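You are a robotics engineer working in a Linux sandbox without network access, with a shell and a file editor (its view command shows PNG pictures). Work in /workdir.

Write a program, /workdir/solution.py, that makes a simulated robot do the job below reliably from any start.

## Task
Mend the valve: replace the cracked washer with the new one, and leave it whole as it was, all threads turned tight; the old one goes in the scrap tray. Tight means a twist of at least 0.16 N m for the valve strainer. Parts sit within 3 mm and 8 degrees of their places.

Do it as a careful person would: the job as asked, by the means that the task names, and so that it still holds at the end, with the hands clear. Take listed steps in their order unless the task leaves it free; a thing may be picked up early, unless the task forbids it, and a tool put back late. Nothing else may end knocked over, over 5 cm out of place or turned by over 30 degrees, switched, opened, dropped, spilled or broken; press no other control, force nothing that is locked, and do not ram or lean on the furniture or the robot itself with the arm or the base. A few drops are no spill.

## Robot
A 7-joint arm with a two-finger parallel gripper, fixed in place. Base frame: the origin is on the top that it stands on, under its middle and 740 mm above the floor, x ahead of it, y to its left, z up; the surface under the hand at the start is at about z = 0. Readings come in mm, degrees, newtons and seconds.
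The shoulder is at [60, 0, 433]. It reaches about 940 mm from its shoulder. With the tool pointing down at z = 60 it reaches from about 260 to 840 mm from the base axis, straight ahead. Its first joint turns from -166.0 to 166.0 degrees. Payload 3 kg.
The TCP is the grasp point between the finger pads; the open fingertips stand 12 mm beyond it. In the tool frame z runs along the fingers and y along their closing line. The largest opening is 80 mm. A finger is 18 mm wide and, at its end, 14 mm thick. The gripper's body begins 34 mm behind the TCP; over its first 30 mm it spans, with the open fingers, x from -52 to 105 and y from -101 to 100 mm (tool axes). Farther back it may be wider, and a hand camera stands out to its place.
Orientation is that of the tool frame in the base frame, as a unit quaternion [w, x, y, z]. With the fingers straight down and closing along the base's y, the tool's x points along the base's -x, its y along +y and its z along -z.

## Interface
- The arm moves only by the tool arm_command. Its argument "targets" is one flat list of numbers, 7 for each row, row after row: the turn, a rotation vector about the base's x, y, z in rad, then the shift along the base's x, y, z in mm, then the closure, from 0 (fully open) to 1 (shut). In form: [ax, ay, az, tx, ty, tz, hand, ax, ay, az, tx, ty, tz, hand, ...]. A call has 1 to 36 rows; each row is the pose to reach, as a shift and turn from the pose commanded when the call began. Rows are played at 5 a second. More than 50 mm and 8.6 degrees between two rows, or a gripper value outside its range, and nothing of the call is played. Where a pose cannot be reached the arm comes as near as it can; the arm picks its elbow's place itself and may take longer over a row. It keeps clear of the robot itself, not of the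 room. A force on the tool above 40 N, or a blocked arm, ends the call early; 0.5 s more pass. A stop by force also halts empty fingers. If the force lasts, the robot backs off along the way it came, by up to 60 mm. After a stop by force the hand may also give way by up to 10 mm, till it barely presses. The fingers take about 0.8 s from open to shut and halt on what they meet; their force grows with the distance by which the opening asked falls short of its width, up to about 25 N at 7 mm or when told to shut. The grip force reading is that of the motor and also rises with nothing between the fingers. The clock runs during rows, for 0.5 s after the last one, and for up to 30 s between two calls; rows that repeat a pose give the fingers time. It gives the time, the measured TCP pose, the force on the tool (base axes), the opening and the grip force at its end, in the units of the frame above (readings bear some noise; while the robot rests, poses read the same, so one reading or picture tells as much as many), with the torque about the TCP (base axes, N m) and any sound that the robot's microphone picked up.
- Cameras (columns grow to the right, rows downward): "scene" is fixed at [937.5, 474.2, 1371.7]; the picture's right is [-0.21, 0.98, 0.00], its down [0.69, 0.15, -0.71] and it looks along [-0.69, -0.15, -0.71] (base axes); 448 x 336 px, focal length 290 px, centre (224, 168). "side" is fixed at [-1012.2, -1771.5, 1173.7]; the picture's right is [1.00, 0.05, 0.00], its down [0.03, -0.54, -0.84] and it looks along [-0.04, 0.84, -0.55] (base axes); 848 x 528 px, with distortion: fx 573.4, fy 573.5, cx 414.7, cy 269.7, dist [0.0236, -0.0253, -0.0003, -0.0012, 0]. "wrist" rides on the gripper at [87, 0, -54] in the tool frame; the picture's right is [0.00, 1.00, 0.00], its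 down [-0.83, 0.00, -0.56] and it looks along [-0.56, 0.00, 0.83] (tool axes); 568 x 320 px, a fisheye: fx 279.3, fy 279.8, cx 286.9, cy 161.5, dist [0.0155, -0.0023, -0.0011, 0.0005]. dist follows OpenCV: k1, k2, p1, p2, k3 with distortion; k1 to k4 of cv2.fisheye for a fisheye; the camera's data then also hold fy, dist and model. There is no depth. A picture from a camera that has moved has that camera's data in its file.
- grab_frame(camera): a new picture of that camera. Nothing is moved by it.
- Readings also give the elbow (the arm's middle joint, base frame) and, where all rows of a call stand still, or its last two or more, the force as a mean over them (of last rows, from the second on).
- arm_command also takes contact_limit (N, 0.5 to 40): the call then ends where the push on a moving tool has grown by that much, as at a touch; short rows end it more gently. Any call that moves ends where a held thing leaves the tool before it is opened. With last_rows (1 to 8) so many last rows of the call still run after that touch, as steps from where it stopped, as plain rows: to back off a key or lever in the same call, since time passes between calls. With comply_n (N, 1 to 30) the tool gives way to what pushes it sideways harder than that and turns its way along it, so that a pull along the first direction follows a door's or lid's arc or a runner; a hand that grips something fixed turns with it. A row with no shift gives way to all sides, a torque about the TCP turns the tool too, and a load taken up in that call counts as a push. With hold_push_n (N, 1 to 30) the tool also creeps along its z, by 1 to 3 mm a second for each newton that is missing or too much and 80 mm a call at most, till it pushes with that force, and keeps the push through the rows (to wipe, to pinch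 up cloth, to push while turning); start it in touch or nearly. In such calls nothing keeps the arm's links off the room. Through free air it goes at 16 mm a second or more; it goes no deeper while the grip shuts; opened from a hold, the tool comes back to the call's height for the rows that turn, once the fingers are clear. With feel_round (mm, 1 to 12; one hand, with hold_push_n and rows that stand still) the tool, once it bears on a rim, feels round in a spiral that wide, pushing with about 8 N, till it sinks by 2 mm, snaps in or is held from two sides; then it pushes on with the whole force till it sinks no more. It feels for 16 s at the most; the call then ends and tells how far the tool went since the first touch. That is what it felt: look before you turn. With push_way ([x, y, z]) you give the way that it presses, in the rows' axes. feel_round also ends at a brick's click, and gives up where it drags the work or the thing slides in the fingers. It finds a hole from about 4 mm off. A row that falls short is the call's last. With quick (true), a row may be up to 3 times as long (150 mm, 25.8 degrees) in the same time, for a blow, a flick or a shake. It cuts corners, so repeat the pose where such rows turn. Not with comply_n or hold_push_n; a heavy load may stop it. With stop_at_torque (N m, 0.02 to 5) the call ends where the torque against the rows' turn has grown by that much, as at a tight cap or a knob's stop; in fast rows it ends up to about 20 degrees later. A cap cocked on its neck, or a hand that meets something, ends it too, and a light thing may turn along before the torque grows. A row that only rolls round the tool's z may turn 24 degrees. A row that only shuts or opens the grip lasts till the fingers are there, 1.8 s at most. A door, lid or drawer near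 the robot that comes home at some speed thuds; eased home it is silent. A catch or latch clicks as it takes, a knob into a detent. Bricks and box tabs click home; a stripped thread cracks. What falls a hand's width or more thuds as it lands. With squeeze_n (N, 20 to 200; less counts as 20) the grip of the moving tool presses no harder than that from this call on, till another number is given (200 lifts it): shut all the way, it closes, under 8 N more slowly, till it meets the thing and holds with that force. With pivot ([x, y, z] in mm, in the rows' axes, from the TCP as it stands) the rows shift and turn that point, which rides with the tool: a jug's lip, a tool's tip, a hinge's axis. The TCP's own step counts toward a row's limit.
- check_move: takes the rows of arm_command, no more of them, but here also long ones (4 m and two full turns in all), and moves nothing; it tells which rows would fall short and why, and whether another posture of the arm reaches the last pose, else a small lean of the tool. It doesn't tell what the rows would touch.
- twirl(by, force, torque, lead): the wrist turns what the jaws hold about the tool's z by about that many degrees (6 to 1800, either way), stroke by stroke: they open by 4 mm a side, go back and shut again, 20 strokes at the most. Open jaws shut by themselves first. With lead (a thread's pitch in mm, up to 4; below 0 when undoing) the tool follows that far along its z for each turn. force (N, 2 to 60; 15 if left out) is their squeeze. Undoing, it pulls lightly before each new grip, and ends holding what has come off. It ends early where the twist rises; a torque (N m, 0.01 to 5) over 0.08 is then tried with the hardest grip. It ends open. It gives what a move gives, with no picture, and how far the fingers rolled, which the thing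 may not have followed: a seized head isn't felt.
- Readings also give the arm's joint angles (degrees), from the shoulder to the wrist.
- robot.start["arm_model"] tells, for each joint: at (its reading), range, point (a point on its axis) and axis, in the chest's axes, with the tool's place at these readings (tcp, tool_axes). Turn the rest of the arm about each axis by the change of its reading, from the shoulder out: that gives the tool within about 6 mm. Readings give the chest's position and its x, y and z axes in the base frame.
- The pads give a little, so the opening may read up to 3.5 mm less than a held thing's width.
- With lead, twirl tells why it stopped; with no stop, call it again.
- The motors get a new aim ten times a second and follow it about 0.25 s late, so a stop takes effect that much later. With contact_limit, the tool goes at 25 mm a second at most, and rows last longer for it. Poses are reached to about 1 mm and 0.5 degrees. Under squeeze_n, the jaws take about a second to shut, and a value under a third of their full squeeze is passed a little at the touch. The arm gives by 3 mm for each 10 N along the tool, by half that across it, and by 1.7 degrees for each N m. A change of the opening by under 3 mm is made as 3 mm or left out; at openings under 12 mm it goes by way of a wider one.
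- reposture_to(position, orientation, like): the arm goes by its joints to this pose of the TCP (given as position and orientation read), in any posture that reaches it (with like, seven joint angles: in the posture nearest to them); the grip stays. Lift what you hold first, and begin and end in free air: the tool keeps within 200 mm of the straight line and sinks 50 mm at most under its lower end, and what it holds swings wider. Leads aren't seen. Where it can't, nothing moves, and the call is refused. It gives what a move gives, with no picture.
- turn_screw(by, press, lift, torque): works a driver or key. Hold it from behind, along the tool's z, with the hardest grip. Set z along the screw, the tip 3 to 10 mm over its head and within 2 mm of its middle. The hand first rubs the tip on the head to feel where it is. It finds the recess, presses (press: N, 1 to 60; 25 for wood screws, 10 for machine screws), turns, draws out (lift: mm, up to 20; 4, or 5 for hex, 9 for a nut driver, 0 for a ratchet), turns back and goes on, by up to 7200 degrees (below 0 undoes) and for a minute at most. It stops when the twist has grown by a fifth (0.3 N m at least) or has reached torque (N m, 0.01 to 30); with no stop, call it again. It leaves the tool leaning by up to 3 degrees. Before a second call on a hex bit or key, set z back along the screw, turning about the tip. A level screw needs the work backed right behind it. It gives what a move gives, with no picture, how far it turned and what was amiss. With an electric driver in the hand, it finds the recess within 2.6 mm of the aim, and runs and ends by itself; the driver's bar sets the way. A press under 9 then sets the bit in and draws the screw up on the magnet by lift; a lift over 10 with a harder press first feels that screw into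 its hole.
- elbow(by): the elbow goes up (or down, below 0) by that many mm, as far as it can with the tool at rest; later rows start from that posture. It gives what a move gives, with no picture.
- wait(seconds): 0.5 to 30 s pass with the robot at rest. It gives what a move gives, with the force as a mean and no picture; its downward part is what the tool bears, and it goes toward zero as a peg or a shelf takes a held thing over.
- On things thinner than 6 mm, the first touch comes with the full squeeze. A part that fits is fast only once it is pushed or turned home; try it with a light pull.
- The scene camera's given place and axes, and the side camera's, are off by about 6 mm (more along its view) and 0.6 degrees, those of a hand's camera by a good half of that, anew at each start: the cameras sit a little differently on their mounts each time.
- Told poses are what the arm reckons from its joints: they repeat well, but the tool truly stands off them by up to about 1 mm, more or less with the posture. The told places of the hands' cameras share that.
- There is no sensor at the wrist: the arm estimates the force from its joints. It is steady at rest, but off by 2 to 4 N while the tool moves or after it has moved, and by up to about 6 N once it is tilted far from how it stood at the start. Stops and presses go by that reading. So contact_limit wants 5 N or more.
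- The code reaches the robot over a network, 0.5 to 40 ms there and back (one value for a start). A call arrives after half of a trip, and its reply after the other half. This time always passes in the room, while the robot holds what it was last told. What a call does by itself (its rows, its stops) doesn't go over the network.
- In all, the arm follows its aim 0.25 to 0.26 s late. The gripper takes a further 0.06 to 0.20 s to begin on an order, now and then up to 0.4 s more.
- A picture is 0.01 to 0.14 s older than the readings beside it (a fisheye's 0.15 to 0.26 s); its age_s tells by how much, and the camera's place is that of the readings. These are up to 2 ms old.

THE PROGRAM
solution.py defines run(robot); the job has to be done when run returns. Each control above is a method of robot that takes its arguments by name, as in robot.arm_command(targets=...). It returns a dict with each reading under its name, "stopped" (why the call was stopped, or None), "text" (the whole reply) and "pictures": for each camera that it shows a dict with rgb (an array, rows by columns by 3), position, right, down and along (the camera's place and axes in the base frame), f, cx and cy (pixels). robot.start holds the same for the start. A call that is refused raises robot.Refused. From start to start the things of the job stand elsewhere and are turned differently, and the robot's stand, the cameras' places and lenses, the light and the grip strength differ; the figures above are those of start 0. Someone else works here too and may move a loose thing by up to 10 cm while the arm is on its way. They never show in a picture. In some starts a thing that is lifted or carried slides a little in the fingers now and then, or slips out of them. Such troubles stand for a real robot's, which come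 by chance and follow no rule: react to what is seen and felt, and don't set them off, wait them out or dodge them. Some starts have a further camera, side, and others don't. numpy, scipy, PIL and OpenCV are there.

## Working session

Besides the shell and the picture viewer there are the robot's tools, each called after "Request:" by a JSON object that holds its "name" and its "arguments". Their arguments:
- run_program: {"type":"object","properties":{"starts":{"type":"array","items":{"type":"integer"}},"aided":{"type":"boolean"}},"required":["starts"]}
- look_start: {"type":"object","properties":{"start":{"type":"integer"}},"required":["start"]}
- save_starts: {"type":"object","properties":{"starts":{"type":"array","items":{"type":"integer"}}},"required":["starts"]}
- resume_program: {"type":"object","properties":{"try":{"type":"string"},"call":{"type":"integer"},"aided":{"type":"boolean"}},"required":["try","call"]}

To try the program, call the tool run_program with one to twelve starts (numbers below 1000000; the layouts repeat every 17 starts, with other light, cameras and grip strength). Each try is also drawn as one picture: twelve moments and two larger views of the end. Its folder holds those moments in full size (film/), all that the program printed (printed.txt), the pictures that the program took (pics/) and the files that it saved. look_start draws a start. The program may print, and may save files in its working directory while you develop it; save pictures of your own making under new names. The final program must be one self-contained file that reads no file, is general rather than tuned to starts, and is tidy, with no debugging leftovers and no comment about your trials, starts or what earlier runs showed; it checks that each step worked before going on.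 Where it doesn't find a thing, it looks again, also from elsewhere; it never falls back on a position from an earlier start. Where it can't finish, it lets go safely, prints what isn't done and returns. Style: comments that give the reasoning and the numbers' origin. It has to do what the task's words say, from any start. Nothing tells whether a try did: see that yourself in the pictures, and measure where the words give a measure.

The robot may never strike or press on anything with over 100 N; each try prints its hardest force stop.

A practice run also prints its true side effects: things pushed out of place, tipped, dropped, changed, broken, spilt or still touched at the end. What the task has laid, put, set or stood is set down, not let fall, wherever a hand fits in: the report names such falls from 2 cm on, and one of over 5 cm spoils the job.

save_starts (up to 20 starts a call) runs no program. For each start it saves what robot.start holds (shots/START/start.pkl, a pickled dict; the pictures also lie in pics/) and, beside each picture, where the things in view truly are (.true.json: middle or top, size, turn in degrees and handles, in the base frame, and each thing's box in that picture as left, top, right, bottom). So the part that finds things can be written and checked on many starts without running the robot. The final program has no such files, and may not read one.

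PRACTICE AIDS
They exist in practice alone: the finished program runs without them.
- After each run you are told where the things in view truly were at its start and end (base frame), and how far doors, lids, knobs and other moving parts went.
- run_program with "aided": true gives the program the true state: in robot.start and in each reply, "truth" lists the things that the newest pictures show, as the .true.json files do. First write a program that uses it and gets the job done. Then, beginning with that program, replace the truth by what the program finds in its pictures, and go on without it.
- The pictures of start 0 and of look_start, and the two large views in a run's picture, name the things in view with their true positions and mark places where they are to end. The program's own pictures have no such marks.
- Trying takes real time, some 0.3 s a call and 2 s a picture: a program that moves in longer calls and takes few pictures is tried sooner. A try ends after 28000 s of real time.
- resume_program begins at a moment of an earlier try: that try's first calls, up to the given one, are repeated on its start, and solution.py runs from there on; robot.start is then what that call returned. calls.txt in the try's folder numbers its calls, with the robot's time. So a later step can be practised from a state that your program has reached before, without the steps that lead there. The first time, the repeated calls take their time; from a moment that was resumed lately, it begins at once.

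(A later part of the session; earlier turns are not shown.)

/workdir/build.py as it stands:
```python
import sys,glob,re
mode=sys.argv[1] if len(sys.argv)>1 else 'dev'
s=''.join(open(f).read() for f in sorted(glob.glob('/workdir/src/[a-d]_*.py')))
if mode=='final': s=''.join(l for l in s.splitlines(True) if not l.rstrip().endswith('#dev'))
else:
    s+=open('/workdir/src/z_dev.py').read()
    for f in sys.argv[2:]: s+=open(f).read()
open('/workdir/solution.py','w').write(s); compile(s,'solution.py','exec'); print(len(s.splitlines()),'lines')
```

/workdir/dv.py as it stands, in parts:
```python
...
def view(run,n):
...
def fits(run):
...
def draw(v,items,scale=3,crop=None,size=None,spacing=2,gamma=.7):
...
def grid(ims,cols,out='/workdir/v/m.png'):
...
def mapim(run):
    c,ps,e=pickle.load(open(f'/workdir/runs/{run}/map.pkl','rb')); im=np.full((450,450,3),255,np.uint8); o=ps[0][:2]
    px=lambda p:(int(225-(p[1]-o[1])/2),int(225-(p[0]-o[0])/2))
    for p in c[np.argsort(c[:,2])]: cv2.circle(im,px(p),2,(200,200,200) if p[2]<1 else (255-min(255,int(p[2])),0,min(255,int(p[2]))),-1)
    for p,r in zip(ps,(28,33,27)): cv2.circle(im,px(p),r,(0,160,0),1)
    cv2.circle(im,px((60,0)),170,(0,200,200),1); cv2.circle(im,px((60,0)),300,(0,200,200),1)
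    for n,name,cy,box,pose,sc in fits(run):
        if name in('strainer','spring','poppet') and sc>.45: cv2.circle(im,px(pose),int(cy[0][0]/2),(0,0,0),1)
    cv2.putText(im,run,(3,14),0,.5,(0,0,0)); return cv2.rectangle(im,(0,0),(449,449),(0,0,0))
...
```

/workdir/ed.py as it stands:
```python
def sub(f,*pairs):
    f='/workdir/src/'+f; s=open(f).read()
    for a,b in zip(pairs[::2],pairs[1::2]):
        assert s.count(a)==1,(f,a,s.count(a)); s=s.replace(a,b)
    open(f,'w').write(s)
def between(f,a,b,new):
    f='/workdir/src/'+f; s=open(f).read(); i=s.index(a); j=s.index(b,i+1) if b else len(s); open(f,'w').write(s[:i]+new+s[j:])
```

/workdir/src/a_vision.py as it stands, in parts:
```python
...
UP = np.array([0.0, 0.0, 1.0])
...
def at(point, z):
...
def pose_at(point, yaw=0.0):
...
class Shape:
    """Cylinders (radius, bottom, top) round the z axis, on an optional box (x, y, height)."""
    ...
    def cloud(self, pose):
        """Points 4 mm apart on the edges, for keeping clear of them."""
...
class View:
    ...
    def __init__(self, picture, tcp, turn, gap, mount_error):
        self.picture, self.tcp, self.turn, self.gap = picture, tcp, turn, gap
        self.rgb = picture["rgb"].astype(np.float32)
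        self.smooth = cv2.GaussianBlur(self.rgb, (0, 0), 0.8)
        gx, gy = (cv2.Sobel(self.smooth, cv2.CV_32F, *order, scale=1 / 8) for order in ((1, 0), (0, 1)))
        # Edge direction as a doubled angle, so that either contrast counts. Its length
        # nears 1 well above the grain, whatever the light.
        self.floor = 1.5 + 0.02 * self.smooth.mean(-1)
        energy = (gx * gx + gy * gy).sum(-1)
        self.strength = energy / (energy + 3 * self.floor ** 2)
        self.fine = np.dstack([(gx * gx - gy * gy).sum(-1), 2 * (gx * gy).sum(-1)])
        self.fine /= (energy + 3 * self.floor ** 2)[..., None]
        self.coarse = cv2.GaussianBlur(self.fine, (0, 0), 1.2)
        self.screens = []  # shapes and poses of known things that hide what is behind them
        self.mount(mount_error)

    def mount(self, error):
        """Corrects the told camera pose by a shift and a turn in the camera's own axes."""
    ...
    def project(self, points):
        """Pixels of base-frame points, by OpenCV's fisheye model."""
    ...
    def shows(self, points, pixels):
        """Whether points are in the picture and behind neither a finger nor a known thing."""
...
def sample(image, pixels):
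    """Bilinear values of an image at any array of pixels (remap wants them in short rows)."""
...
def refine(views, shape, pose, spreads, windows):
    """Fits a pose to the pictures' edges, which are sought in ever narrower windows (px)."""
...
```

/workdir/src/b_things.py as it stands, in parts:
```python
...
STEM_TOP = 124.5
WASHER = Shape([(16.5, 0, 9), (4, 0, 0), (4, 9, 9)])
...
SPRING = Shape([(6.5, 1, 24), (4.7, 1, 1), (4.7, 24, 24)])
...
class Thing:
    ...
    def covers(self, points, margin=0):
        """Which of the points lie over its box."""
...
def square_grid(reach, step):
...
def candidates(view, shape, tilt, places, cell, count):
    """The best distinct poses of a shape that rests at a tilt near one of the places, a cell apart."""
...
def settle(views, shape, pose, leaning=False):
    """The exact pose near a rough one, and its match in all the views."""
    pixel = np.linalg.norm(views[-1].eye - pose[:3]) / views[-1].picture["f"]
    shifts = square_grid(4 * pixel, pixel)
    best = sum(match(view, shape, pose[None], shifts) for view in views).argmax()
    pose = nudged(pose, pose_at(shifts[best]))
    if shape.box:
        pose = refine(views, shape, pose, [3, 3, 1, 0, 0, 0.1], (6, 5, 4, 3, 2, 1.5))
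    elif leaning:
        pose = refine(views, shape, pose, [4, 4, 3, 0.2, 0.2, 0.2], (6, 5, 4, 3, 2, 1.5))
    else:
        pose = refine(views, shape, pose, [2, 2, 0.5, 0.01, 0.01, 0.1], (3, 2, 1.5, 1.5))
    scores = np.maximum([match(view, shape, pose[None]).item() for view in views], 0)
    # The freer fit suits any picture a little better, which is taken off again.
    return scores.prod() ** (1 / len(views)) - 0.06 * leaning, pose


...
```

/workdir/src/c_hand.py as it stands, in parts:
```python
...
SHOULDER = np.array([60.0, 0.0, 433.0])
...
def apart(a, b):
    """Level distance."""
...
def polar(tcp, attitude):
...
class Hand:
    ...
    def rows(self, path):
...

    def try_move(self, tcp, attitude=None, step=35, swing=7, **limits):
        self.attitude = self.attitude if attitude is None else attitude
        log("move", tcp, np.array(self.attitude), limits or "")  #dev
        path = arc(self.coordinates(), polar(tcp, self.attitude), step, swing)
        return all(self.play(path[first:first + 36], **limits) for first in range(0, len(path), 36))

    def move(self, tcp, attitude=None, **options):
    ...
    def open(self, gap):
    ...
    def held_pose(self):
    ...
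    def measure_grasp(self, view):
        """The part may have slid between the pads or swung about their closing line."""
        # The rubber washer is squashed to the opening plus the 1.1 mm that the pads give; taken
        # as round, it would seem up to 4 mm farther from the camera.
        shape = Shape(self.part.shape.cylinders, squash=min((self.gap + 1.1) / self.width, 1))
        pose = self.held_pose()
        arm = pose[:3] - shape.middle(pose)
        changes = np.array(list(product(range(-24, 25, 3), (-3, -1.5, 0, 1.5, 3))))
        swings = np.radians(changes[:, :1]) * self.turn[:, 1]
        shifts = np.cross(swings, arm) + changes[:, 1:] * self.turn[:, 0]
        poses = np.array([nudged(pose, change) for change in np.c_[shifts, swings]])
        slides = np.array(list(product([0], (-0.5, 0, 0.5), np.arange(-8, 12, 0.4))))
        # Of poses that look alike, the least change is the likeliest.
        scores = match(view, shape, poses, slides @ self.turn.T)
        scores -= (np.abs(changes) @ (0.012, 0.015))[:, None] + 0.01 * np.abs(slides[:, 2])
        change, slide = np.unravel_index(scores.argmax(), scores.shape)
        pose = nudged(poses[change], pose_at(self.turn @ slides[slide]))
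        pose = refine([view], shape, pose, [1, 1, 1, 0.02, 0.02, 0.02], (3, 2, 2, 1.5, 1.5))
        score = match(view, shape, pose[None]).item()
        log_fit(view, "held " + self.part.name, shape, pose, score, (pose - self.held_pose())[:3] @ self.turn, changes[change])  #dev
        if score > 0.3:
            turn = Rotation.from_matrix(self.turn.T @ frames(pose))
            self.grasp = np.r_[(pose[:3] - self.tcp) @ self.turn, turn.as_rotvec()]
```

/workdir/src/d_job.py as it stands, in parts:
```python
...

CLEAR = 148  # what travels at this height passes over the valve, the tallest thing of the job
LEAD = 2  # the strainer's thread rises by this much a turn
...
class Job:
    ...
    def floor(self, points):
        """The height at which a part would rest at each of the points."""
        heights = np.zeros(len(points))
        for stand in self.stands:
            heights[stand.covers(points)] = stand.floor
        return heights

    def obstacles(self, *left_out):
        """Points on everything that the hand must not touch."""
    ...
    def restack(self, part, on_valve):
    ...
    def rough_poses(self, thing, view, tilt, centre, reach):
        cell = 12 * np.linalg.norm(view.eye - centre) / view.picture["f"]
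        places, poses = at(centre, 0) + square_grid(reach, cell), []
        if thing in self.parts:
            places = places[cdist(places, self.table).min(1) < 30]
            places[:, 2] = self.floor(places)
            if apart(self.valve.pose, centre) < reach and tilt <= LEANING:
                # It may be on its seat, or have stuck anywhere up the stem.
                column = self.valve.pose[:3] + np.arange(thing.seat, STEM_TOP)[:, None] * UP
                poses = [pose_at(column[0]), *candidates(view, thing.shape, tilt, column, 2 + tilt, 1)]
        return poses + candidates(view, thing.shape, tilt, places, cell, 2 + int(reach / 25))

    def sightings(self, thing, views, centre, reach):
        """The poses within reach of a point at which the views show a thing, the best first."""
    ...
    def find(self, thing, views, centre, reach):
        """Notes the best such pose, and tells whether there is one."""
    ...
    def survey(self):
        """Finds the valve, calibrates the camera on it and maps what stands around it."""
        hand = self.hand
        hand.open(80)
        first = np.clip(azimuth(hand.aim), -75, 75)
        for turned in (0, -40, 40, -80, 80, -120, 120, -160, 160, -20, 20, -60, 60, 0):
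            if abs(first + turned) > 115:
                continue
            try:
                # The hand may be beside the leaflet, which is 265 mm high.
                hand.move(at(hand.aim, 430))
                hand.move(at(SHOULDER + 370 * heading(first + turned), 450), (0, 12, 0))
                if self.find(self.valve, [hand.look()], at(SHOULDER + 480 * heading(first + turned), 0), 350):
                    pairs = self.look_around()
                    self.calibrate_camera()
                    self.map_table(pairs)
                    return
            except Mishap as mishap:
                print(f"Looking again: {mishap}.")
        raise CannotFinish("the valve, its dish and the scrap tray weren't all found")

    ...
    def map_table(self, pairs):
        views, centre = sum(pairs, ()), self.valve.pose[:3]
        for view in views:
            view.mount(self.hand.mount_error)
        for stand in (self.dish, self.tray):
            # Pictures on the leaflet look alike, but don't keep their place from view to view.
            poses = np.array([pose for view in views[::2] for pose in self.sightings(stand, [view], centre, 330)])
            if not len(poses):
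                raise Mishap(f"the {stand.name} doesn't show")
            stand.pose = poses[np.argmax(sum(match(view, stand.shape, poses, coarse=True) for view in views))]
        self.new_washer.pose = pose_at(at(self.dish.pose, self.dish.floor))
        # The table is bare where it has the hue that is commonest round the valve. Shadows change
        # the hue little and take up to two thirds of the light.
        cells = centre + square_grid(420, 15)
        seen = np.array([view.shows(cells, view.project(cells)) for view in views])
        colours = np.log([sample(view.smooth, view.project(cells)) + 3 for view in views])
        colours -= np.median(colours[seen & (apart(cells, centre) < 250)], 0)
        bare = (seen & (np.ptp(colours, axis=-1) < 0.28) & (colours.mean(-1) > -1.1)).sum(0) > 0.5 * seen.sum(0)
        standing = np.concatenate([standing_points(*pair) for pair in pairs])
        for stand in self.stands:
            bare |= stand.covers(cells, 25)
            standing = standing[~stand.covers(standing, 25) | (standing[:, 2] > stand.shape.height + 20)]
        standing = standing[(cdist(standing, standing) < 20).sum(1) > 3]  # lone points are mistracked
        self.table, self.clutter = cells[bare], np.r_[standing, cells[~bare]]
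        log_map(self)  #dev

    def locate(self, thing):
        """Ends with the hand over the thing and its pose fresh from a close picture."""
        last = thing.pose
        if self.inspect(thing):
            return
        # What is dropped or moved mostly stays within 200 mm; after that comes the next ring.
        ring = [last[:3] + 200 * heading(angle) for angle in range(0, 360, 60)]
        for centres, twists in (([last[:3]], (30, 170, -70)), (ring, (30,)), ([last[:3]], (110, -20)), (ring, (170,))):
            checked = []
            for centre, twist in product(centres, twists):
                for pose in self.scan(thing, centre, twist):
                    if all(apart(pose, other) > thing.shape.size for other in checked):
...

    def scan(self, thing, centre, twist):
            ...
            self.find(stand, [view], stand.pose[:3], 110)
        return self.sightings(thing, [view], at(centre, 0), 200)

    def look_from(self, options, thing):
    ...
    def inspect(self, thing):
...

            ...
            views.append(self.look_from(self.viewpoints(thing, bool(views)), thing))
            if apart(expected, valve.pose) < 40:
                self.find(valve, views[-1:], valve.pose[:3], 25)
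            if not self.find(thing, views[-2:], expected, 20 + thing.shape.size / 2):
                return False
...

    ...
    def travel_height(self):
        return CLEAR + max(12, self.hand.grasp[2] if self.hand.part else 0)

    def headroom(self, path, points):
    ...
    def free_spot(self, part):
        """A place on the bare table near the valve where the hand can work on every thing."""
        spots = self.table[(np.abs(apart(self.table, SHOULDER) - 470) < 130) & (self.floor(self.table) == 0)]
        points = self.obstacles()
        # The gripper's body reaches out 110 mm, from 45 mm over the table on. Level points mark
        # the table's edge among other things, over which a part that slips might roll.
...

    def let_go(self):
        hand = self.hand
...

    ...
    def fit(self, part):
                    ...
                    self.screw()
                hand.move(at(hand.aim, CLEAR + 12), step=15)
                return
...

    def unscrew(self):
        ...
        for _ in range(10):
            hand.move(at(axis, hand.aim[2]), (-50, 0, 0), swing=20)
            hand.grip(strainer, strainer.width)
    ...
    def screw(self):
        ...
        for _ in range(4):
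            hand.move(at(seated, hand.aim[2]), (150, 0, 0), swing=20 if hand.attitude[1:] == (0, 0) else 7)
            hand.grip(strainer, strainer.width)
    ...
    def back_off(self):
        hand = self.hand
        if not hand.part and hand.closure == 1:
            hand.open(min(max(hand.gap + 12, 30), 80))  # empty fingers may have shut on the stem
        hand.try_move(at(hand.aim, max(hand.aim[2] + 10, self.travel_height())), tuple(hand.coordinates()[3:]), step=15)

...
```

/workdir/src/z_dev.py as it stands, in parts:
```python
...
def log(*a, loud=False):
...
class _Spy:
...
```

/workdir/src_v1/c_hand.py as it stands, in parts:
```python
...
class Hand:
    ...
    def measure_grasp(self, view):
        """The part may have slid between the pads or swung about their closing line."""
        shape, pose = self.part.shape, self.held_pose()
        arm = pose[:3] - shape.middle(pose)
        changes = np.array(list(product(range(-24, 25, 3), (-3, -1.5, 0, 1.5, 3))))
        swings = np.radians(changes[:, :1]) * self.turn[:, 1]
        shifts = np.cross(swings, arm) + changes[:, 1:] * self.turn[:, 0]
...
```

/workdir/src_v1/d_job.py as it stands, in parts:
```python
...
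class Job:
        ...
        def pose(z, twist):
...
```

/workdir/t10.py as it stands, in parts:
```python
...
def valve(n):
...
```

```bash
cd /workdir && python - <<'E'
from ed import *
sub('d_job.py','''        return CLEAR + max(12, self.hand.grasp[2] if self.hand.part else 0)
''','''        hand = self.hand
        return CLEAR + max(20, np.linalg.norm(hand.part.shape.cloud(hand.grasp), axis=1).max() if hand.part else 0)
''','''CLEAR = 148  # what travels at this height passes over the valve, the tallest thing of the job''','''CLEAR = 140  # what travels above this height passes over the valve, the tallest thing of the job''',
'hand.move(at(hand.aim, CLEAR + 12), step=15)','hand.move(at(hand.aim, self.travel_height()), step=15)',
', (-50, 0, 0), swing=20)',', (-50, 0, 0))',', (150, 0, 0), swing=20 if hand.attitude[1:] == (0, 0) else 7)',', (150, 0, 0))',
'''        if not hand.part and hand.closure == 1:
            hand.open(min(max(hand.gap + 12, 30), 80))  # empty fingers may have shut on the stem
''','''        # Fingers that are shut on the stem, or on a strainer still in its thread, would lift the valve.
        if hand.closure == 1 and hand.part in (None, *self.stack):
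            hand.open(np.clip(hand.gap + 12, 30, 80))
''',
'''            if apart(expected, valve.pose) < 40:
                self.find(valve, views[-1:], valve.pose[:3], 25)
''','''            for stand in self.stands:
                if stand.covers(expected[None])[0]:
                    self.find(stand, views[-1:], stand.pose[:3], 12)
''')
sub('c_hand.py','step=35, swing=7, **limits','step=35, **limits','polar(tcp, self.attitude), step, swing)','polar(tcp, self.attitude), step, 8)')
E
cat > drop.py <<'E'

# stress test of the recovery: the fingers lose the part at random moments
RATE = {'strainer': .015, 'spring': .025, 'poppet': .025, 'cracked washer': .02, 'new washer': .025}
_rng = np.random.default_rng(); _H = []; _budget = [0]
_hi = Hand.__init__
def _init(s, r): _hi(s, r); _H.append(s)
Hand.__init__ = _init
_tr = Job.transfer
def _transfer(s, *a): _budget[0] = 1; _H.append(s); return _tr(s, *a)
Job.transfer = _transfer
def _cmd(s, targets, **k):
    h = _H[0]; rows = np.array(targets).reshape(-1, 7)
    if h.part and h.part not in _H[-1].stack and _budget[0] and len(rows) > 1:
        hit = np.flatnonzero(_rng.random(len(rows)) < RATE[h.part.name] * (0.5 if k else 2.5))
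        if len(hit):
            _budget[0] -= 1
            i = hit[0]; rows = np.r_[rows, rows[-1:], rows[-1:]][:min(i + 3, 36)]; rows[i:, 6] = max(0, 1 - (h.width + 8) / 80)
            r = s.r.arm_command(targets=rows.ravel().tolist(), **k)
            log('FORCED DROP', h.part.name, h.aim + rows[i, 3:6], 'row', i, 'of', len(targets) // 7, 'valve off', float(apart(h.aim + rows[i, 3:6], _H[-1].valve.pose)))
            r = dict(r); r['stopped'] = r['text'] = 'forced'; r['finger_gap'] = h.width + 8
            return r
    return s.r.arm_command(targets=targets, **k)
_Spy.arm_command = _cmd
_print = print
def print(*a, **k):
    if k or not str(a[0]).startswith('Trying'): _print(*a, **k)
E
cat > sl.sh <<'E'
grep -E "^(FIT|=====|plan|MISS|MISHAP|STOP|calib|FORCED)" runs/$1/log.txt | cut -c1-150
E
python build.py dev
```

```text
1272 lines
```

Request:
{"name": "run_program", "arguments": {"starts": [2,3], "aided": true}}

```text
start 2: the program ran to its end; ended at 487 s after 303 calls; force stops 0; side effects: none; picture: runs/015_start2/film.png
truly, at the start (base frame, mm): foot valve middle [242.0, 483.0, 63.0], turned -106.0 degrees; new washer middle [142.0, 646.0, 9.0], turned 178.0 degrees; valve strainer middle [242.0, 483.0, 95.0], turned -106.0 degrees; scrap tray inside top [168.0, 320.0, 4.0], turned -83.0 degrees; yellow banana plug middle [500.0, 208.0, 45.0], turned -90.0 degrees; foot valve leaflet middle [437.0, 503.0, 133.0], turned -87.0 degrees; blue banana plug middle [500.0, 167.0, 45.0], turned -90.0 degrees; red banana plug middle [500.0, 126.0, 45.0], turned -90.0 degrees; black banana plug middle [500.0, 85.0, 45.0], turned -90.0 degrees; homework circuit board middle [560.0, 65.0, 62.0], turned -90.0 degrees; yellow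 test lead middle [397.0, 106.0, 13.0]; red banana plug middle [500.0, 44.0, 45.0], turned -90.0 degrees; red test lead middle [391.0, 85.0, 18.0]; blue test lead middle [397.0, 65.0, 14.0]
truly, at the end (base frame, mm): foot valve middle [242.0, 483.0, 63.0], turned -113.0 degrees; new washer middle [242.0, 482.0, 80.0], turned 158.0 degrees; valve strainer middle [242.0, 483.0, 95.0], turned -63.0 degrees; cracked washer middle [168.0, 319.0, 9.0], turned -84.0 degrees; scrap tray inside top [168.0, 320.0, 4.0], turned -83.0 degrees; foot valve leaflet middle [437.0, 503.0, 133.0], turned -87.0 degrees; scrap tray middle [168.0, 320.0, 13.0], turned -83.0 degrees; valve parts dish middle [142.0, 646.0, 5.0], turned -92.0 degrees
truly, parts that move: pink sewing box lid turns from 90 (shut) to 0 (open) degrees: 0 at the start, 0 to 0 on the way, 0 at the end; pink sewing box left lid wing turns from 90 (shut) to 0 (open) degrees: 0 at the start, 0 to 0 on the way, 0 at the end; pink sewing box right lid wing turns from 90 (shut) to 0 (open) degrees: 0 at the start, 0 to 0 on the way, 0 at the end
The valve is mended.

start 3: the program ran to its end; ended at 480 s after 298 calls; force stops 0; side effects: none; picture: runs/015_start3/film.png
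truly, at the start (base frame, mm): foot valve middle [453.0, 155.0, 63.0], turned -150.0 degrees; new washer middle [594.0, 257.0, 9.0], turned 134.0 degrees; valve strainer middle [453.0, 155.0, 95.0], turned -150.0 degrees; scrap tray inside top [351.0, -28.0, 4.0], turned -145.0 degrees; valve parts dish middle [594.0, 257.0, 5.0], turned -136.0 degrees
truly, at the end (base frame, mm): foot valve middle [454.0, 156.0, 63.0], turned -152.0 degrees; new washer middle [454.0, 156.0, 80.0], turned 126.0 degrees; valve strainer middle [454.0, 156.0, 95.0], turned -100.0 degrees; cracked washer middle [351.0, -28.0, 9.0], turned -168.0 degrees; scrap tray inside top [351.0, -28.0, 4.0], turned -145.0 degrees; foot valve leaflet middle [672.0, 4.0, 133.0], turned -139.0 degrees; valve parts dish middle [594.0, 257.0, 5.0], turned -136.0 degrees; scrap tray middle [351.0, -28.0, 13.0], turned -145.0 degrees
truly, parts that move: pink sewing box left lid wing turns from 90 (shut) to 0 (open) degrees: 0 at the start, 0 to 0 on the way, 0 at the end; pink sewing box lid turns from 90 (shut) to 0 (open) degrees: 0 at the start, 0 to 0 on the way, 0 at the end; pink sewing box right lid wing turns from 90 (shut) to 0 (open) degrees: 0 at the start, 0 to 0 on the way, 0 at the end; pink sewing box lid flap turns from 90 (shut) to 0 (open) degrees: 0 at the start, 0 to 0 on the way, 0 at the end
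The valve is mended.
```

```bash
cd /workdir; sh sl.sh 015_start2 | cut -c1-125; grep LOOK runs/015_start2/log.txt | tail -1; tail -32 runs/015_start2/log.txt | cut -c1-200; python build.py dev drop.py
```

```text
FIT 0 valve 0.58 [241.35 484.71   0.2 ] tilt 0.0 ['grey'] mid [241.3 484.7  65.6] OK
FIT 7 valve 0.75 [244.31 483.62   1.15] tilt 0.0 ['grey'] mid [244.3 483.6  66.6] OK
FIT 8 valve 0.79 [244.26 484.03   1.57] tilt 0.0 ['grey'] mid [244.3 484.   67. ] OK
FIT 9 valve 0.6 [242.95 481.57   1.23] tilt 0.0 ['grey'] mid [242.9 481.6  66.7] OK
FIT 10 valve 0.78 [240.9  483.64   2.14] tilt 0.0 ['grey'] mid [240.9 483.6  67.6] OK
FIT 11 valve 0.72 [242.48 480.91   1.94] tilt 0.0 ['grey'] mid [242.5 480.9  67.4] OK
calibrated [-1.36  0.66  2.85] [ 0.08  0.3  -0.71] [242.76 482.94   0.     0.     0.     1.29] [0.76 0.8  0.59 0.77 0.73]
FIT 1 dish 0.94 [140.94 644.26  -0.79] tilt 0.0 ['blue'] mid [140.9 644.3   4.2] OK
FIT 3 dish 0.96 [141.81 643.93  -2.24] tilt 0.0 ['blue'] mid [141.8 643.9   2.8] OK
FIT 5 dish 0.93 [143.05 644.86  -1.26] tilt 0.0 ['blue'] mid [143.1 644.9   3.7] OK
FIT 1 scrap tray 0.96 [168.97 318.2   -2.2 ] tilt 0.0 ['dark'] mid [169.  318.2  10.3] OK
FIT 3 scrap tray 0.96 [170.17 316.74  -0.6 ] tilt 0.0 ['dark'] mid [170.2 316.7  11.9] OK
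FIT 5 scrap tray 0.95 [170.13 317.38  -1.68] tilt 0.0 ['dark'] mid [170.1 317.4  10.8] OK
===== strainer park
plan 0.0 0.0 [242.76 482.94 160.  ] [30  0  0] 79.9 0
FIT 12 valve 0.73 [242.84 482.87   0.16] tilt 0.0 ['grey'] mid [242.8 482.9  65.6] OK
FIT 12 strainer 0.71 [242.99 482.74  57.71] tilt 0.33 ['grey'] mid [242.9 482.9  94.3] OK
plan 0.11 0.11 [242.8  482.99 112.71] [30  0  0] 62.0 0
plan 0.0 0.0 [ 32.55 453.25  55.89] [30.   -0.58  0.  ] 63.7 0
FIT 13 held strainer 0.64 [ 32.33 453.18  28.55] tilt 0.12 [-0.35  0.14 -0.33] [0. 0.]
plan 0.0 0.0 [ 32.89 452.95  55.55] [30.   -0.69 -0.03] 63.7 0
===== strainer park
plan 0.0 0.0 [ 33.15 453.46 118.05] [30  0  0] 63.6 0
FIT 14 strainer 0.54 [ 33.79 453.03  -0.53] tilt 0.48 ['grey'] mid [ 33.5 453.1  36.1] OK
===== spring park
plan 0.0 0.0 [242.84 482.87 160.  ] [30  0  0] 63.6 0
FIT 15 valve 0.73 [242.96 482.65  -0.11] tilt 0.0 ['grey'] mid [243.  482.6  62.2] OK
FIT 15 spring 0.54 [243.17 482.26 100.55] tilt 0.14 ['coiled'] mid [243.2 482.3 112.6] OK
plan 0.09 0.09 [243.21 482.28 118.55] [30  0  0] 23.5 0
plan 0.0 0.0 [272.76 318.02  18.35] [30.  -0.1  0. ] 24.9 0
FIT 16 held spring 0.51 [272.94 316.22  30.04] tilt 0.13 [ 1.99 -0.15 -2.09] [0. 3.]
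plan 0.0 0.0 [272.73 320.06  16.26] [30.    0.05 -0.06] 24.9 0
===== spring park
plan 0.0 0.0 [273.03 317.99  70.34] [30  0  0] 25.8 0
FIT 17 spring 0.41 [272.87 320.93  -0.95] tilt 0.36 ['coiled'] mid [272.9 320.9  11. ] OK
===== poppet park
plan 0.0 0.0 [242.96 482.65 160.  ] [30  0  0] 25.8 0
FIT 18 valve 0.71 [243.07 482.89  -0.07] tilt 0.0 ['grey'] mid [243.1 482.9  62.2] OK
FIT 18 poppet 0.67 [243.08 482.85  84.62] tilt 0.15 ['brass'] mid [243.1 482.9  92.6] OK
plan 0.04 0.04 [243.08 482.88 102.22] [30  0  0] 27.0 0
plan 8.22 1.6 [122.44 542.87  17.48] [110.    -0.07   0.  ] 27.0 0
FIT 19 held poppet 0.77 [123.12 543.5   29.04] tilt 0.17 [ 0.2  -0.16 -0.53] [0. 0.]
plan 7.4 0.2 [122.44 542.58  16.96] [120.    -0.38  -0.16] 27.0 0
===== poppet park
plan 0.0 0.0 [123.36 543.46  70.69] [30  0  0] 29.2 0
FIT 20 poppet 0.72 [123.16 542.53  -0.05] tilt 0.04 ['brass'] mid [123.1 542.5   7.9] OK
===== cracked washer scrap
plan 0.0 0.0 [243.07 482.89 160.  ] [30  0  0] 29.2 0
FIT 21 valve 0.7 [242.88 482.66   0.07] tilt 0.0 ['grey'] mid [242.9 482.7  62.3] OK
FIT 21 cracked washer 0.68 [243.08 482.75  75.56] tilt 0.02 ['grey'] mid [243.1 482.7  80.1] OK
plan 3.79 3.79 [243.07 482.75  92.57] [30  0  0] 43.0 0
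plan 0.0 0.0 [170.13 317.38 164.37] [30  0  0] 31.6 0
FIT 22 held cracked washer 0.65 [170.32 317.58 147.5 ] tilt 0.19 [-0.77 -0.14 -0.13] [ 0.  -1.5]
FIT 22 scrap tray 0.68 [168.77 318.11  -1.  ] tilt 0.0 ['dark'] mid [168.8 318.1  11.5] OK
plan 0.4 0.4 [168.73 317.96  21.2 ] [50.   -0.02  0.08] 43.6 0
FIT 23 held cracked washer 0.55 [168.9  317.21  32.22] tilt 0.3 [ 1.18  0.23 -0.42] [0.  1.5]
plan 0.0 0.0 [168.34 319.05  20.79] [50.   -0.17  0.08] 43.6 0
===== cracked washer scrap
plan 0.0 0.0 [168.51 318.4   70.01] [30  0  0] 44.5 0
FIT 24 scrap tray 0.65 [168.59 319.12  -1.27] tilt 0.0 ['dark'] mid [168.6 319.1  11.2] OK
FIT 24 cracked washer 0.69 [168.48 318.9    3.79] tilt 0.07 ['grey'] mid [168.5 318.9   8.3] OK
===== new washer fit
plan 0.0 0.0 [141.81 643.93  70.  ] [30  0  0] 44.5 0
FIT 25 dish 0.69 [143.41 644.75  -1.51] tilt 0.0 ['blue'] mid [143.4 644.7   3.5] OK
FIT 25 new washer 0.91 [143.39 645.99   3.37] tilt 0.18 ['red'] mid [143.4 646.    7.9] OK
plan 0.02 0.02 [143.39 646.01  16.87] [30  0  0] 43.0 0
plan 0.0 0.0 [242.88 482.66 161.45] [30  0  0] 28.6 0
FIT 26 held new washer 0.67 [243.14 482.63 148.34] tilt 0.47 [-0.58 -0.37  0.23] [0. 0.]
FIT 26 valve 0.74 [242.88 482.86  -0.01] tilt 0.0 ['grey'] mid [242.9 482.9  62.2] OK
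plan 0.0 0.0 [242.46 482.66  88.94] [30.   -0.34 -0.33] 40.6 0
===== new washer fit
plan 0.0 0.0 [242.88 482.86 160.  ] [30  0  0] 44.9 0
FIT 27 valve 0.71 [242.69 482.42   0.01] tilt 0.0 ['grey'] mid [242.7 482.4  62.3] OK
FIT 27 new washer 0.7 [243.27 481.96  75.62] tilt 0.18 ['red'] mid [243.3 482.   80.1] OK
===== poppet fit
plan 0.0 0.0 [123.15 542.53  70.4 ] [30  0  0] 44.9 0
FIT 28 poppet 0.72 [123.1  542.53  -0.16] tilt 0.02 ['brass'] mid [123.1 542.5   7.8] OK
plan 4.8 4.8 [122.05 542.08  18.82] [120  10   0] 27.0 0
plan 0.0 0.0 [242.69 482.42 166.17] [30  0  0] 15.0 0
FIT 29 held poppet 0.81 [242.32 484.58 144.11] tilt 9.63 [ 0.67 -0.14  3.02] [0. 0.]
FIT 29 valve 0.72 [242.97 482.5   -0.22] tilt 0.0 ['grey'] mid [243.  482.5  62. ] OK
plan 0.0 0.0 [242.5  484.04 106.31] [30.    9.72 -0.23] 27.0 0
===== poppet fit
plan 0.0 0.0 [242.97 482.5  160.  ] [30  0  0] 28.9 0
FIT 30 valve 0.68 [243.17 483.48  -0.63] tilt 0.0 ['grey'] mid [243.2 483.5  61.6] OK
FIT 30 poppet 0.67 [243.3  483.4   84.24] tilt 0.15 ['brass'] mid [243.3 483.4  92.2] OK
===== spring fit
plan 0.0 0.0 [272.95 320.92  68.05] [30  0  0] 28.9 0
FIT 31 spring 0.45 [272.83 322.13  -1.04] tilt 0.54 ['coiled'] mid [272.7 322.1  11. ] OK
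plan 0.37 0.37 [272.67 322.11  16.96] [30  0  0] 23.5 0
plan 0.0 0.0 [243.17 483.48 160.  ] [30  0  0] 12.6 0
FIT 32 held spring 0.33 [242.71 483.73 141.06] tilt 0.52 [-0.56  0.22  0.4 ] [0. 0.]
FIT 32 valve 0.69 [243.07 483.23  -0.52] tilt 0.0 ['grey'] mid [243.1 483.2  61.7] OK
plan 0.0 0.0 [243.35 482.47 118.72] [30.  -0.2 -0.2] 24.6 0
===== spring fit
plan 0.0 0.0 [243.07 483.23 160.  ] [30  0  0] 25.8 0
FIT 33 valve 0.68 [242.92 483.22  -0.46] tilt 0.0 ['grey'] mid [242.9 483.2  61.8] OK
FIT 33 spring 0.46 [243.22 482.84  99.22] tilt 0.2 ['coiled'] mid [243.2 482.9 111.2] OK
===== strainer fit
plan 0.0 0.0 [ 33.5  453.14 117.67] [30  0  0] 25.8 0
FIT 34 strainer 0.56 [ 33.52 452.63  -0.56] tilt 0.47 ['grey'] mid [ 33.4 452.9  36. ] OK
plan 0.07 0.07 [ 33.37 453.05  54.44] [30  0  0] 62.0 0
plan 0.0 0.0 [242.92 483.22 200.95] [30  0  0] 51.7 0
FIT 35 held strainer 0.62 [243.03 483.31 146.23] tilt 0.31 [-0.64  0.19 -0.28] [0. 0.]
FIT 35 valve 0.76 [242.98 483.4   -0.27] tilt 0.0 ['grey'] mid [243.  483.4  62. ] OK
plan 0.0 0.0 [242.98 483.5  112.1 ] [30.   -0.29 -0.19] 63.7 0
===== strainer fit
plan 0.0 0.0 [242.98 483.4  160.  ] [30  0  0] 64.3 0
FIT 36 valve 0.68 [242.32 482.5    0.01] tilt 0.0 ['grey'] mid [242.3 482.5  65.5] OK
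FIT 36 strainer 0.66 [242.34 482.34  57.55] tilt 0.29 ['grey'] mid [242.3 482.5  94.1] OK
LOOK 36 cpu 38.16 drift [-0.08 -0.6  -0.3 ]
   t 418.8 p [242.2, 483.4, 115.5] F [-2.4, -4.1, 1.7] Tz 0.0 gap 52.0 j [ 77  31  -6 131  11  18  62] 
open 64
   t 419.9 p [242.8, 484.2, 115.5] F [-1.0, -0.3, 0.3] Tz 0.23 gap 63.9 j [ 77  31  -6 131  11  18  62] 
move [242.98 483.4  115.23] [150   0   0] 
   t 426.1 p [243.0, 483.7, 115.5] F [-0.8, -0.7, -0.1] Tz 0.03 gap 63.9 j [  31   38   33  128  -48   27 -117] 
open 0
   t 427.7 p [243.3, 483.6, 115.5] F [-0.8, -1.1, -0.1] Tz 0.01 gap 51.3 j [  31   38   33  128  -48   27 -117] 
move [242.98 483.4  114.01] [-70   0   0] {'stop_at_torque': 0.35}
   t 434.6 p [242.3, 483.5, 114.4] F [-0.9, -2.8, 0.3] Tz 0.11 gap 51.3 j [ 78  31  -7 131  11  18  62] 
open 64
   t 435.8 p [242.9, 484.2, 114.4] F [-0.5, -0.4, -0.6] Tz -0.05 gap 64.6 j [ 77  31  -6 131  11  18  62] 
move [242.98 483.4  112.43] [60  0  0] 
   t 439.7 p [243.1, 483.9, 112.9] F [0.5, 0.6, 0.2] Tz -0.09 gap 64.6 j [ 49  33  17 130 -28  20 -40] 
   t 464.9 p [242.3, 483.0, 112.3] F [-0.5, -0.5, -0.8] Tz -0.03 gap 64.9 j [ 54  32  12 131 -20  19  -6] ['fingers rolled: 210.0', 'strokes: 4', 'stopped: the twist at the wrist rose to the torque as
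move [242.98 483.4  112.43] [60  0  0] 
   t 466.4 p [242.9, 483.3, 112.7] F [0.7, 0.1, -0.6] Tz 0.11 gap 64.9 j [ 46  34  19 130 -31  21 -38] 
   t 478.5 p [242.7, 482.7, 113.1] F [-0.5, 0.8, -0.2] Tz -0.01 gap 64.3 j [ 46  33  19 130 -30  21 -35] ['fingers rolled: 0.0', 'strokes: 2', 'stopped: the twist at the wrist rose to the torque asked
move [242.7 482.7 160. ] [60  0  0] 
   t 479.8 p [241.8, 482.5, 159.1] F [-0.3, -0.1, 0.7] Tz 0.07 gap 64.3 j [ 41  27  25 132 -26  25 -41] 
===== strainer fit
plan 0.0 0.0 [242.98 483.4  160.  ] [30  0  0] 64.3 0
move [242.98 483.4  160.  ] [30  0  0] 
   t 481.2 p [242.4, 483.3, 159.7] F [0.1, 0.1, 0.6] Tz -0.04 gap 64.3 j [ 47  26  20 133 -20  24 -16] 
   t 482.3 p [242.9, 482.8, 159.7] F [-0.9, -0.6, 0.5] Tz 0.13 gap 64.3 j [ 47  26  20 133 -20  24 -16] 
TRUTH new washer [242.0, 482.0, 80.0] 0; valve strainer [242.0, 483.0, 95.0] 0; cracked washer [168.0, 319.0, 9.0] 0
LOOK 36 cpu 38.16 drift [-0.08 -0.6  -0.3 ]
FIT 36 valve 0.68 [242.32 482.5    0.01] tilt 0.0 ['grey'] mid [242.3 482.5  65.5] OK
FIT 36 strainer 0.66 [242.34 482.34  57.55] tilt 0.29 ['grey'] mid [242.3 482.5  94.1] OK
move [242.97 483.28 169.94] [30.  0.  0.] 
   t 486.1 p [242.9, 482.8, 169.4] F [0.0, -0.3, 0.0] Tz 0.04 gap 64.3 j [ 46  24  21 133 -19  25 -16] 
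move [242.97 483.28 300.  ] [30.  0.  0.] 
   t 487.5 p [242.2, 483.2, 300.6] F [-0.8, 1.3, -0.3] Tz -0.07 gap 64.3 j [ 40   6  30 133  -4  41 -27] 
1298 lines
```

```bash
cd /workdir && python - <<'E'
from ed import *
sub('c_hand.py','''        shape = Shape(self.part.shape.cylinders, squash=min((self.gap + 1.1) / self.width, 1))
        pose = self.held_pose()
''','''        shape, pose = self.part.shape, self.held_pose()
        if shape is WASHER:
            shape = Shape(shape.cylinders, squash=min((self.gap + 1.1) / self.width, 1))
''','''        scores -= (np.abs(changes) @ (0.012, 0.015))[:, None] + 0.01 * np.abs(slides[:, 2])
''','''        scores -= (np.abs(changes) @ (0.012, 0.05))[:, None] + 0.008 * np.abs(slides[:, 2])
''','''[1, 1, 1, 0.02, 0.02, 0.02], (3, 2, 2, 1.5, 1.5))''','''[shift, shift, 1, 0.02, 0.02, 0.02], (3, 2, 2, 1.5, 1.5))''',
'''        pose = refine([view]''','''        shift = 0.15 if shape is SPRING else 1  # its ragged outline tells little of its distance
        pose = refine([view]''')
sub('b_things.py','[2, 2, 0.5, 0.01, 0.01, 0.1]','[2, 2, 0.15, 0.01, 0.01, 0.1]')
sub('d_job.py','''                column = self.valve.pose[:3] + np.arange(thing.seat, STEM_TOP)[:, None] * UP
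                poses = [pose_at(column[0]), *candidates(view, thing.shape, tilt, column, 2 + tilt, 1)]
''','''                column = self.valve.pose[:3] + np.arange(thing.seat, STEM_TOP)[:, None] * UP
                poses = [pose_at(column[0]), *candidates(view, thing.shape, tilt, column[3:], 2 + tilt, 1)]
''')
between('d_job.py','''        # The gripper's body reaches out 110 mm''','''    def let_go''','''        distances = cdist(spots[:, :2], points[:, :2])
        # The gripper's body reaches out 110 mm, from 45 mm over the table on.
        tall = (points[:, 2] > 40) | ((part.shape.height > 40) & (points[:, 2] > 5))
        cramped = np.maximum(np.where(tall, 125, 60) - distances, 0).max(1)
        # Where the bare table ends may be its edge, over which a part that slips could roll.
        exposed = np.maximum(130 - distances[:, points[:, 2] == 0], 0).max(1, initial=0)
        return spots[np.argmin(8 * cramped + exposed + apart(spots, self.valve.pose))]

''')
E
cat > t12.py <<'E'
from dv import *
ims=[]
for run in sys.argv[1:]:
    c,ps,e=pickle.load(open(f'runs/{run}/map.pkl','rb'))
    n0=[k for k,name,*_ in fits(run) if name=='dish'][-3]
    vs=[view(run,n) for n in range(n0,n0+6)]
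    Hand.__init__=lambda s,r:None
    j=Job(None); j.hand.part=None; j.hand.mount_error=e; j.valve.pose=ps[0]; j.map_table(list(zip(vs[::2],vs[1::2])))
    o=ps[0][:2]; im=np.full((450,450,3),255,np.uint8); px=lambda p:(int(225-(p[1]-o[1])/2),int(225-(p[0]-o[0])/2))
    for p in (j.strainer,j.spring,j.poppet): j.hand.part=p; j.restack(p,False); p.pose=pose_at(j.free_spot(p))
    j.hand.part=None; c=j.obstacles()
    for p in c[np.argsort(c[:,2])]: cv2.circle(im,px(p),2 if p[2]==0 else 1,(200,200,200) if p[2]==0 else (255-min(255,max(0,int(p[2]))),0,min(255,int(p[2]))),-1)
    for r in (170,300): cv2.circle(im,px((60,0)),r,(0,200,200),1)
    cv2.putText(im,run,(3,14),0,.5,(0,0,0)); ims.append(cv2.rectangle(im,(0,0),(449,449),(0,0,0)))
grid(ims,min(len(ims),4))
E
python t12.py 012_start0 012_start1 015_start2 015_start3 013_start4 013_start5; python build.py dev drop.py
```

```text
1301 lines
```

View /workdir/v/m.png

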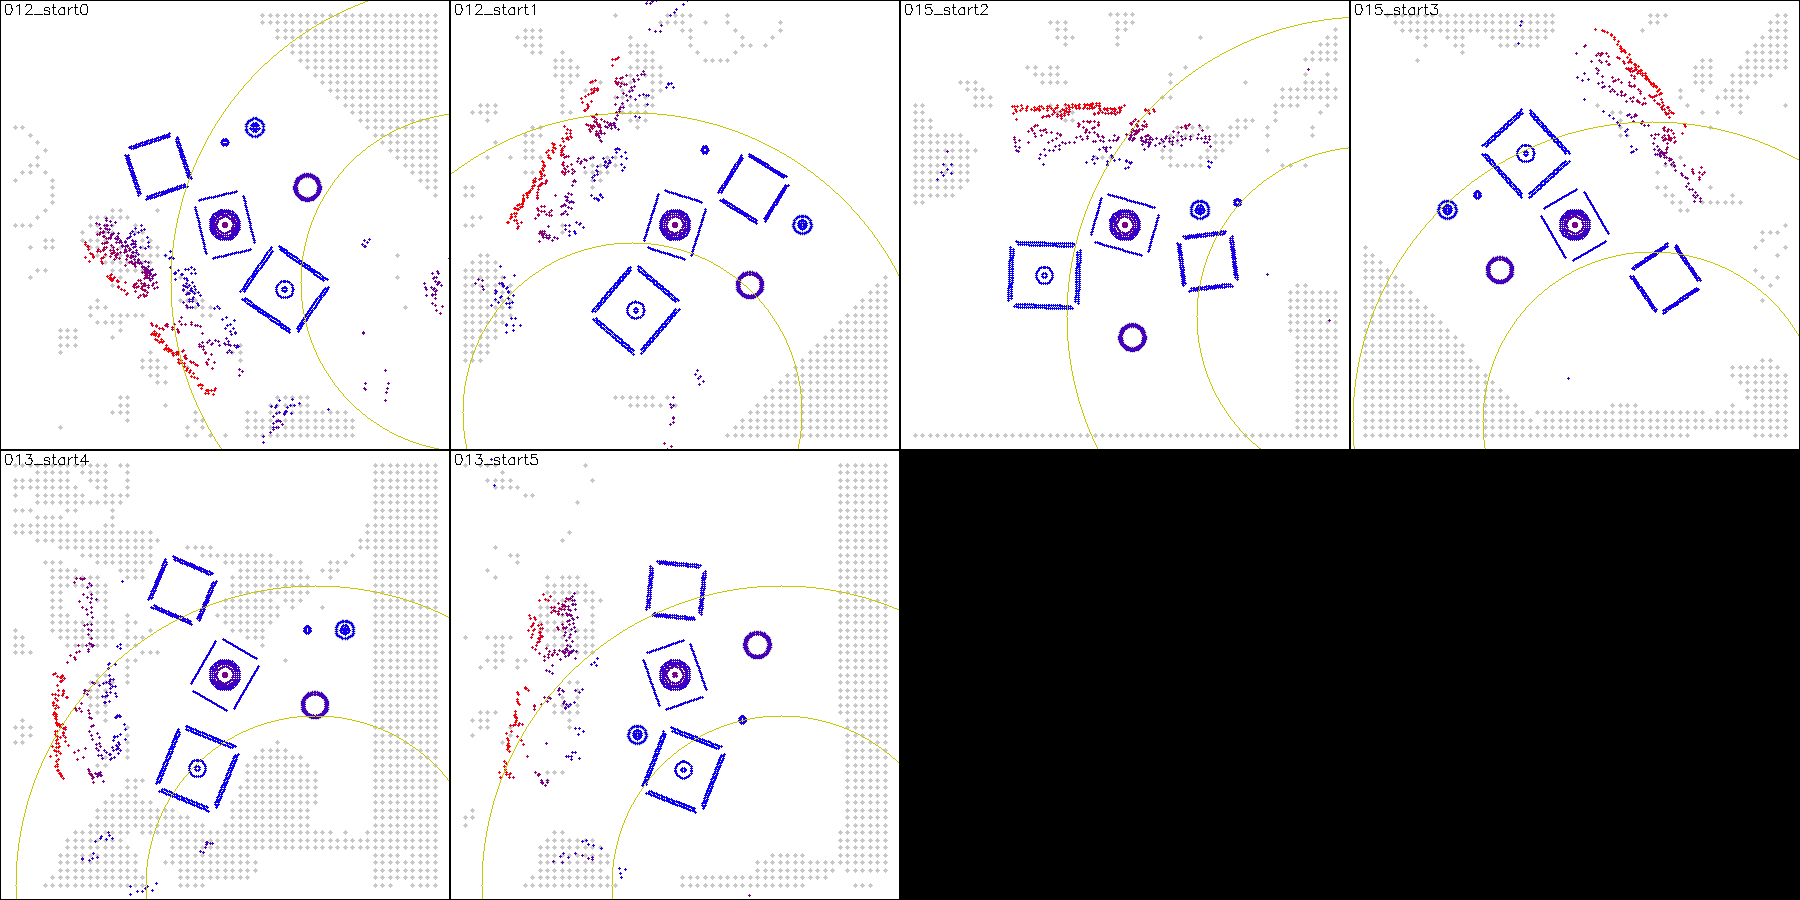

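```bash
cd /workdir && cat > t18.py <<'E'
from dv import *
ims=[]
for run in ('013_start4','013_start5'):
    c,ps,e=pickle.load(open(f'runs/{run}/map.pkl','rb'))
    n0=[k for k,name,*_ in fits(run) if name=='dish'][0]
    vs=[view(run,n) for n in range(n0,n0+6)]
    cells=ps[0][:3]+square_grid(420,15)
    seen=np.array([v.shows(cells,v.project(cells)) for v in vs]); col=np.log([sample(v.smooth,v.project(cells))+3 for v in vs])
    m=np.median(col[seen&(apart(cells,ps[0])<250)],0); print(np.exp(m))
    for v in vs[::2]:
        d=np.log(v.smooth+3)-m; im=draw(v,[],1,gamma=1).copy()
        im[::3,::3][np.ptp(d,axis=-1)[::3,::3]>.28]=(0,0,255); im[::3,::3][d.mean(-1)[::3,::3]<-1.1]=(255,0,0); ims.append(im)
grid(ims,3)
E
python t18.py
```

```text
[86.22 81.36 83.08]
[97.97 93.9  87.78]
```

View /workdir/v/m.png

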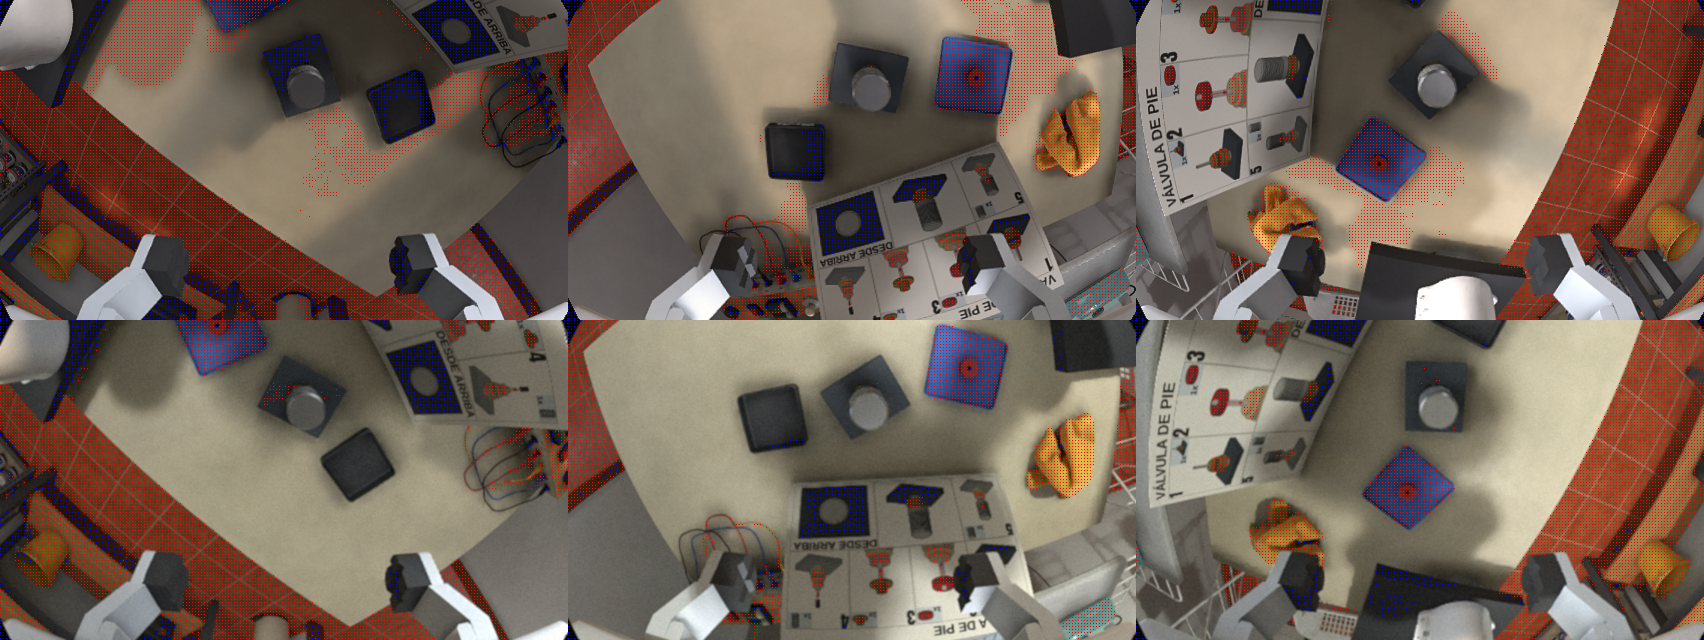

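```bash
cd /workdir && python - <<'E'
from ed import *
sub('d_job.py','np.ptp(colours, axis=-1) < 0.28','np.ptp(colours, axis=-1) < 0.5',
'''        self.table, self.clutter = cells[bare], np.r_[standing, cells[~bare]]
''','''        tops = standing[standing[:, 2] > 150] + 50 * UP  # the leaflet's blank margin gives no points
        self.table, self.clutter = cells[bare], np.r_[standing, tops, cells[~bare]]
''','- 470) < 130)','- 480) < 160)',
'''        for centres, twists in (([last''','''        tall = self.clutter[self.clutter[:, 2] > 100]
        ring = [centre for centre in ring if apart(self.table, centre).min() < 60 and (apart(tall, centre) > 90).all()]
        for centres, twists in (([last''',
'''        return self.sightings(thing, [view], at(centre, 0), 200)
''','''        view.busy = view.project(self.clutter[self.clutter[:, 2] > 0])  # the leaflet has pictures of the parts
        return self.sightings(thing, [view], at(centre, 0), 200)
''',
'''            places = places[cdist(places, self.table).min(1) < 30]
''','''            places = places[(cdist(places, self.table).min(1) < 40) & (np.abs(apart(places, SHOULDER) - 480) < 300)]
            places = places[(cdist(view.project(places), view.busy) > 10).all(1)]
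''')
sub('a_vision.py','''        self.mount(mount_error)
''','''        self.busy = np.zeros((0, 2))  # pixels that show other things
        self.mount(mount_error)
''')
E
python build.py dev drop.py
```

```text
1307 lines
```

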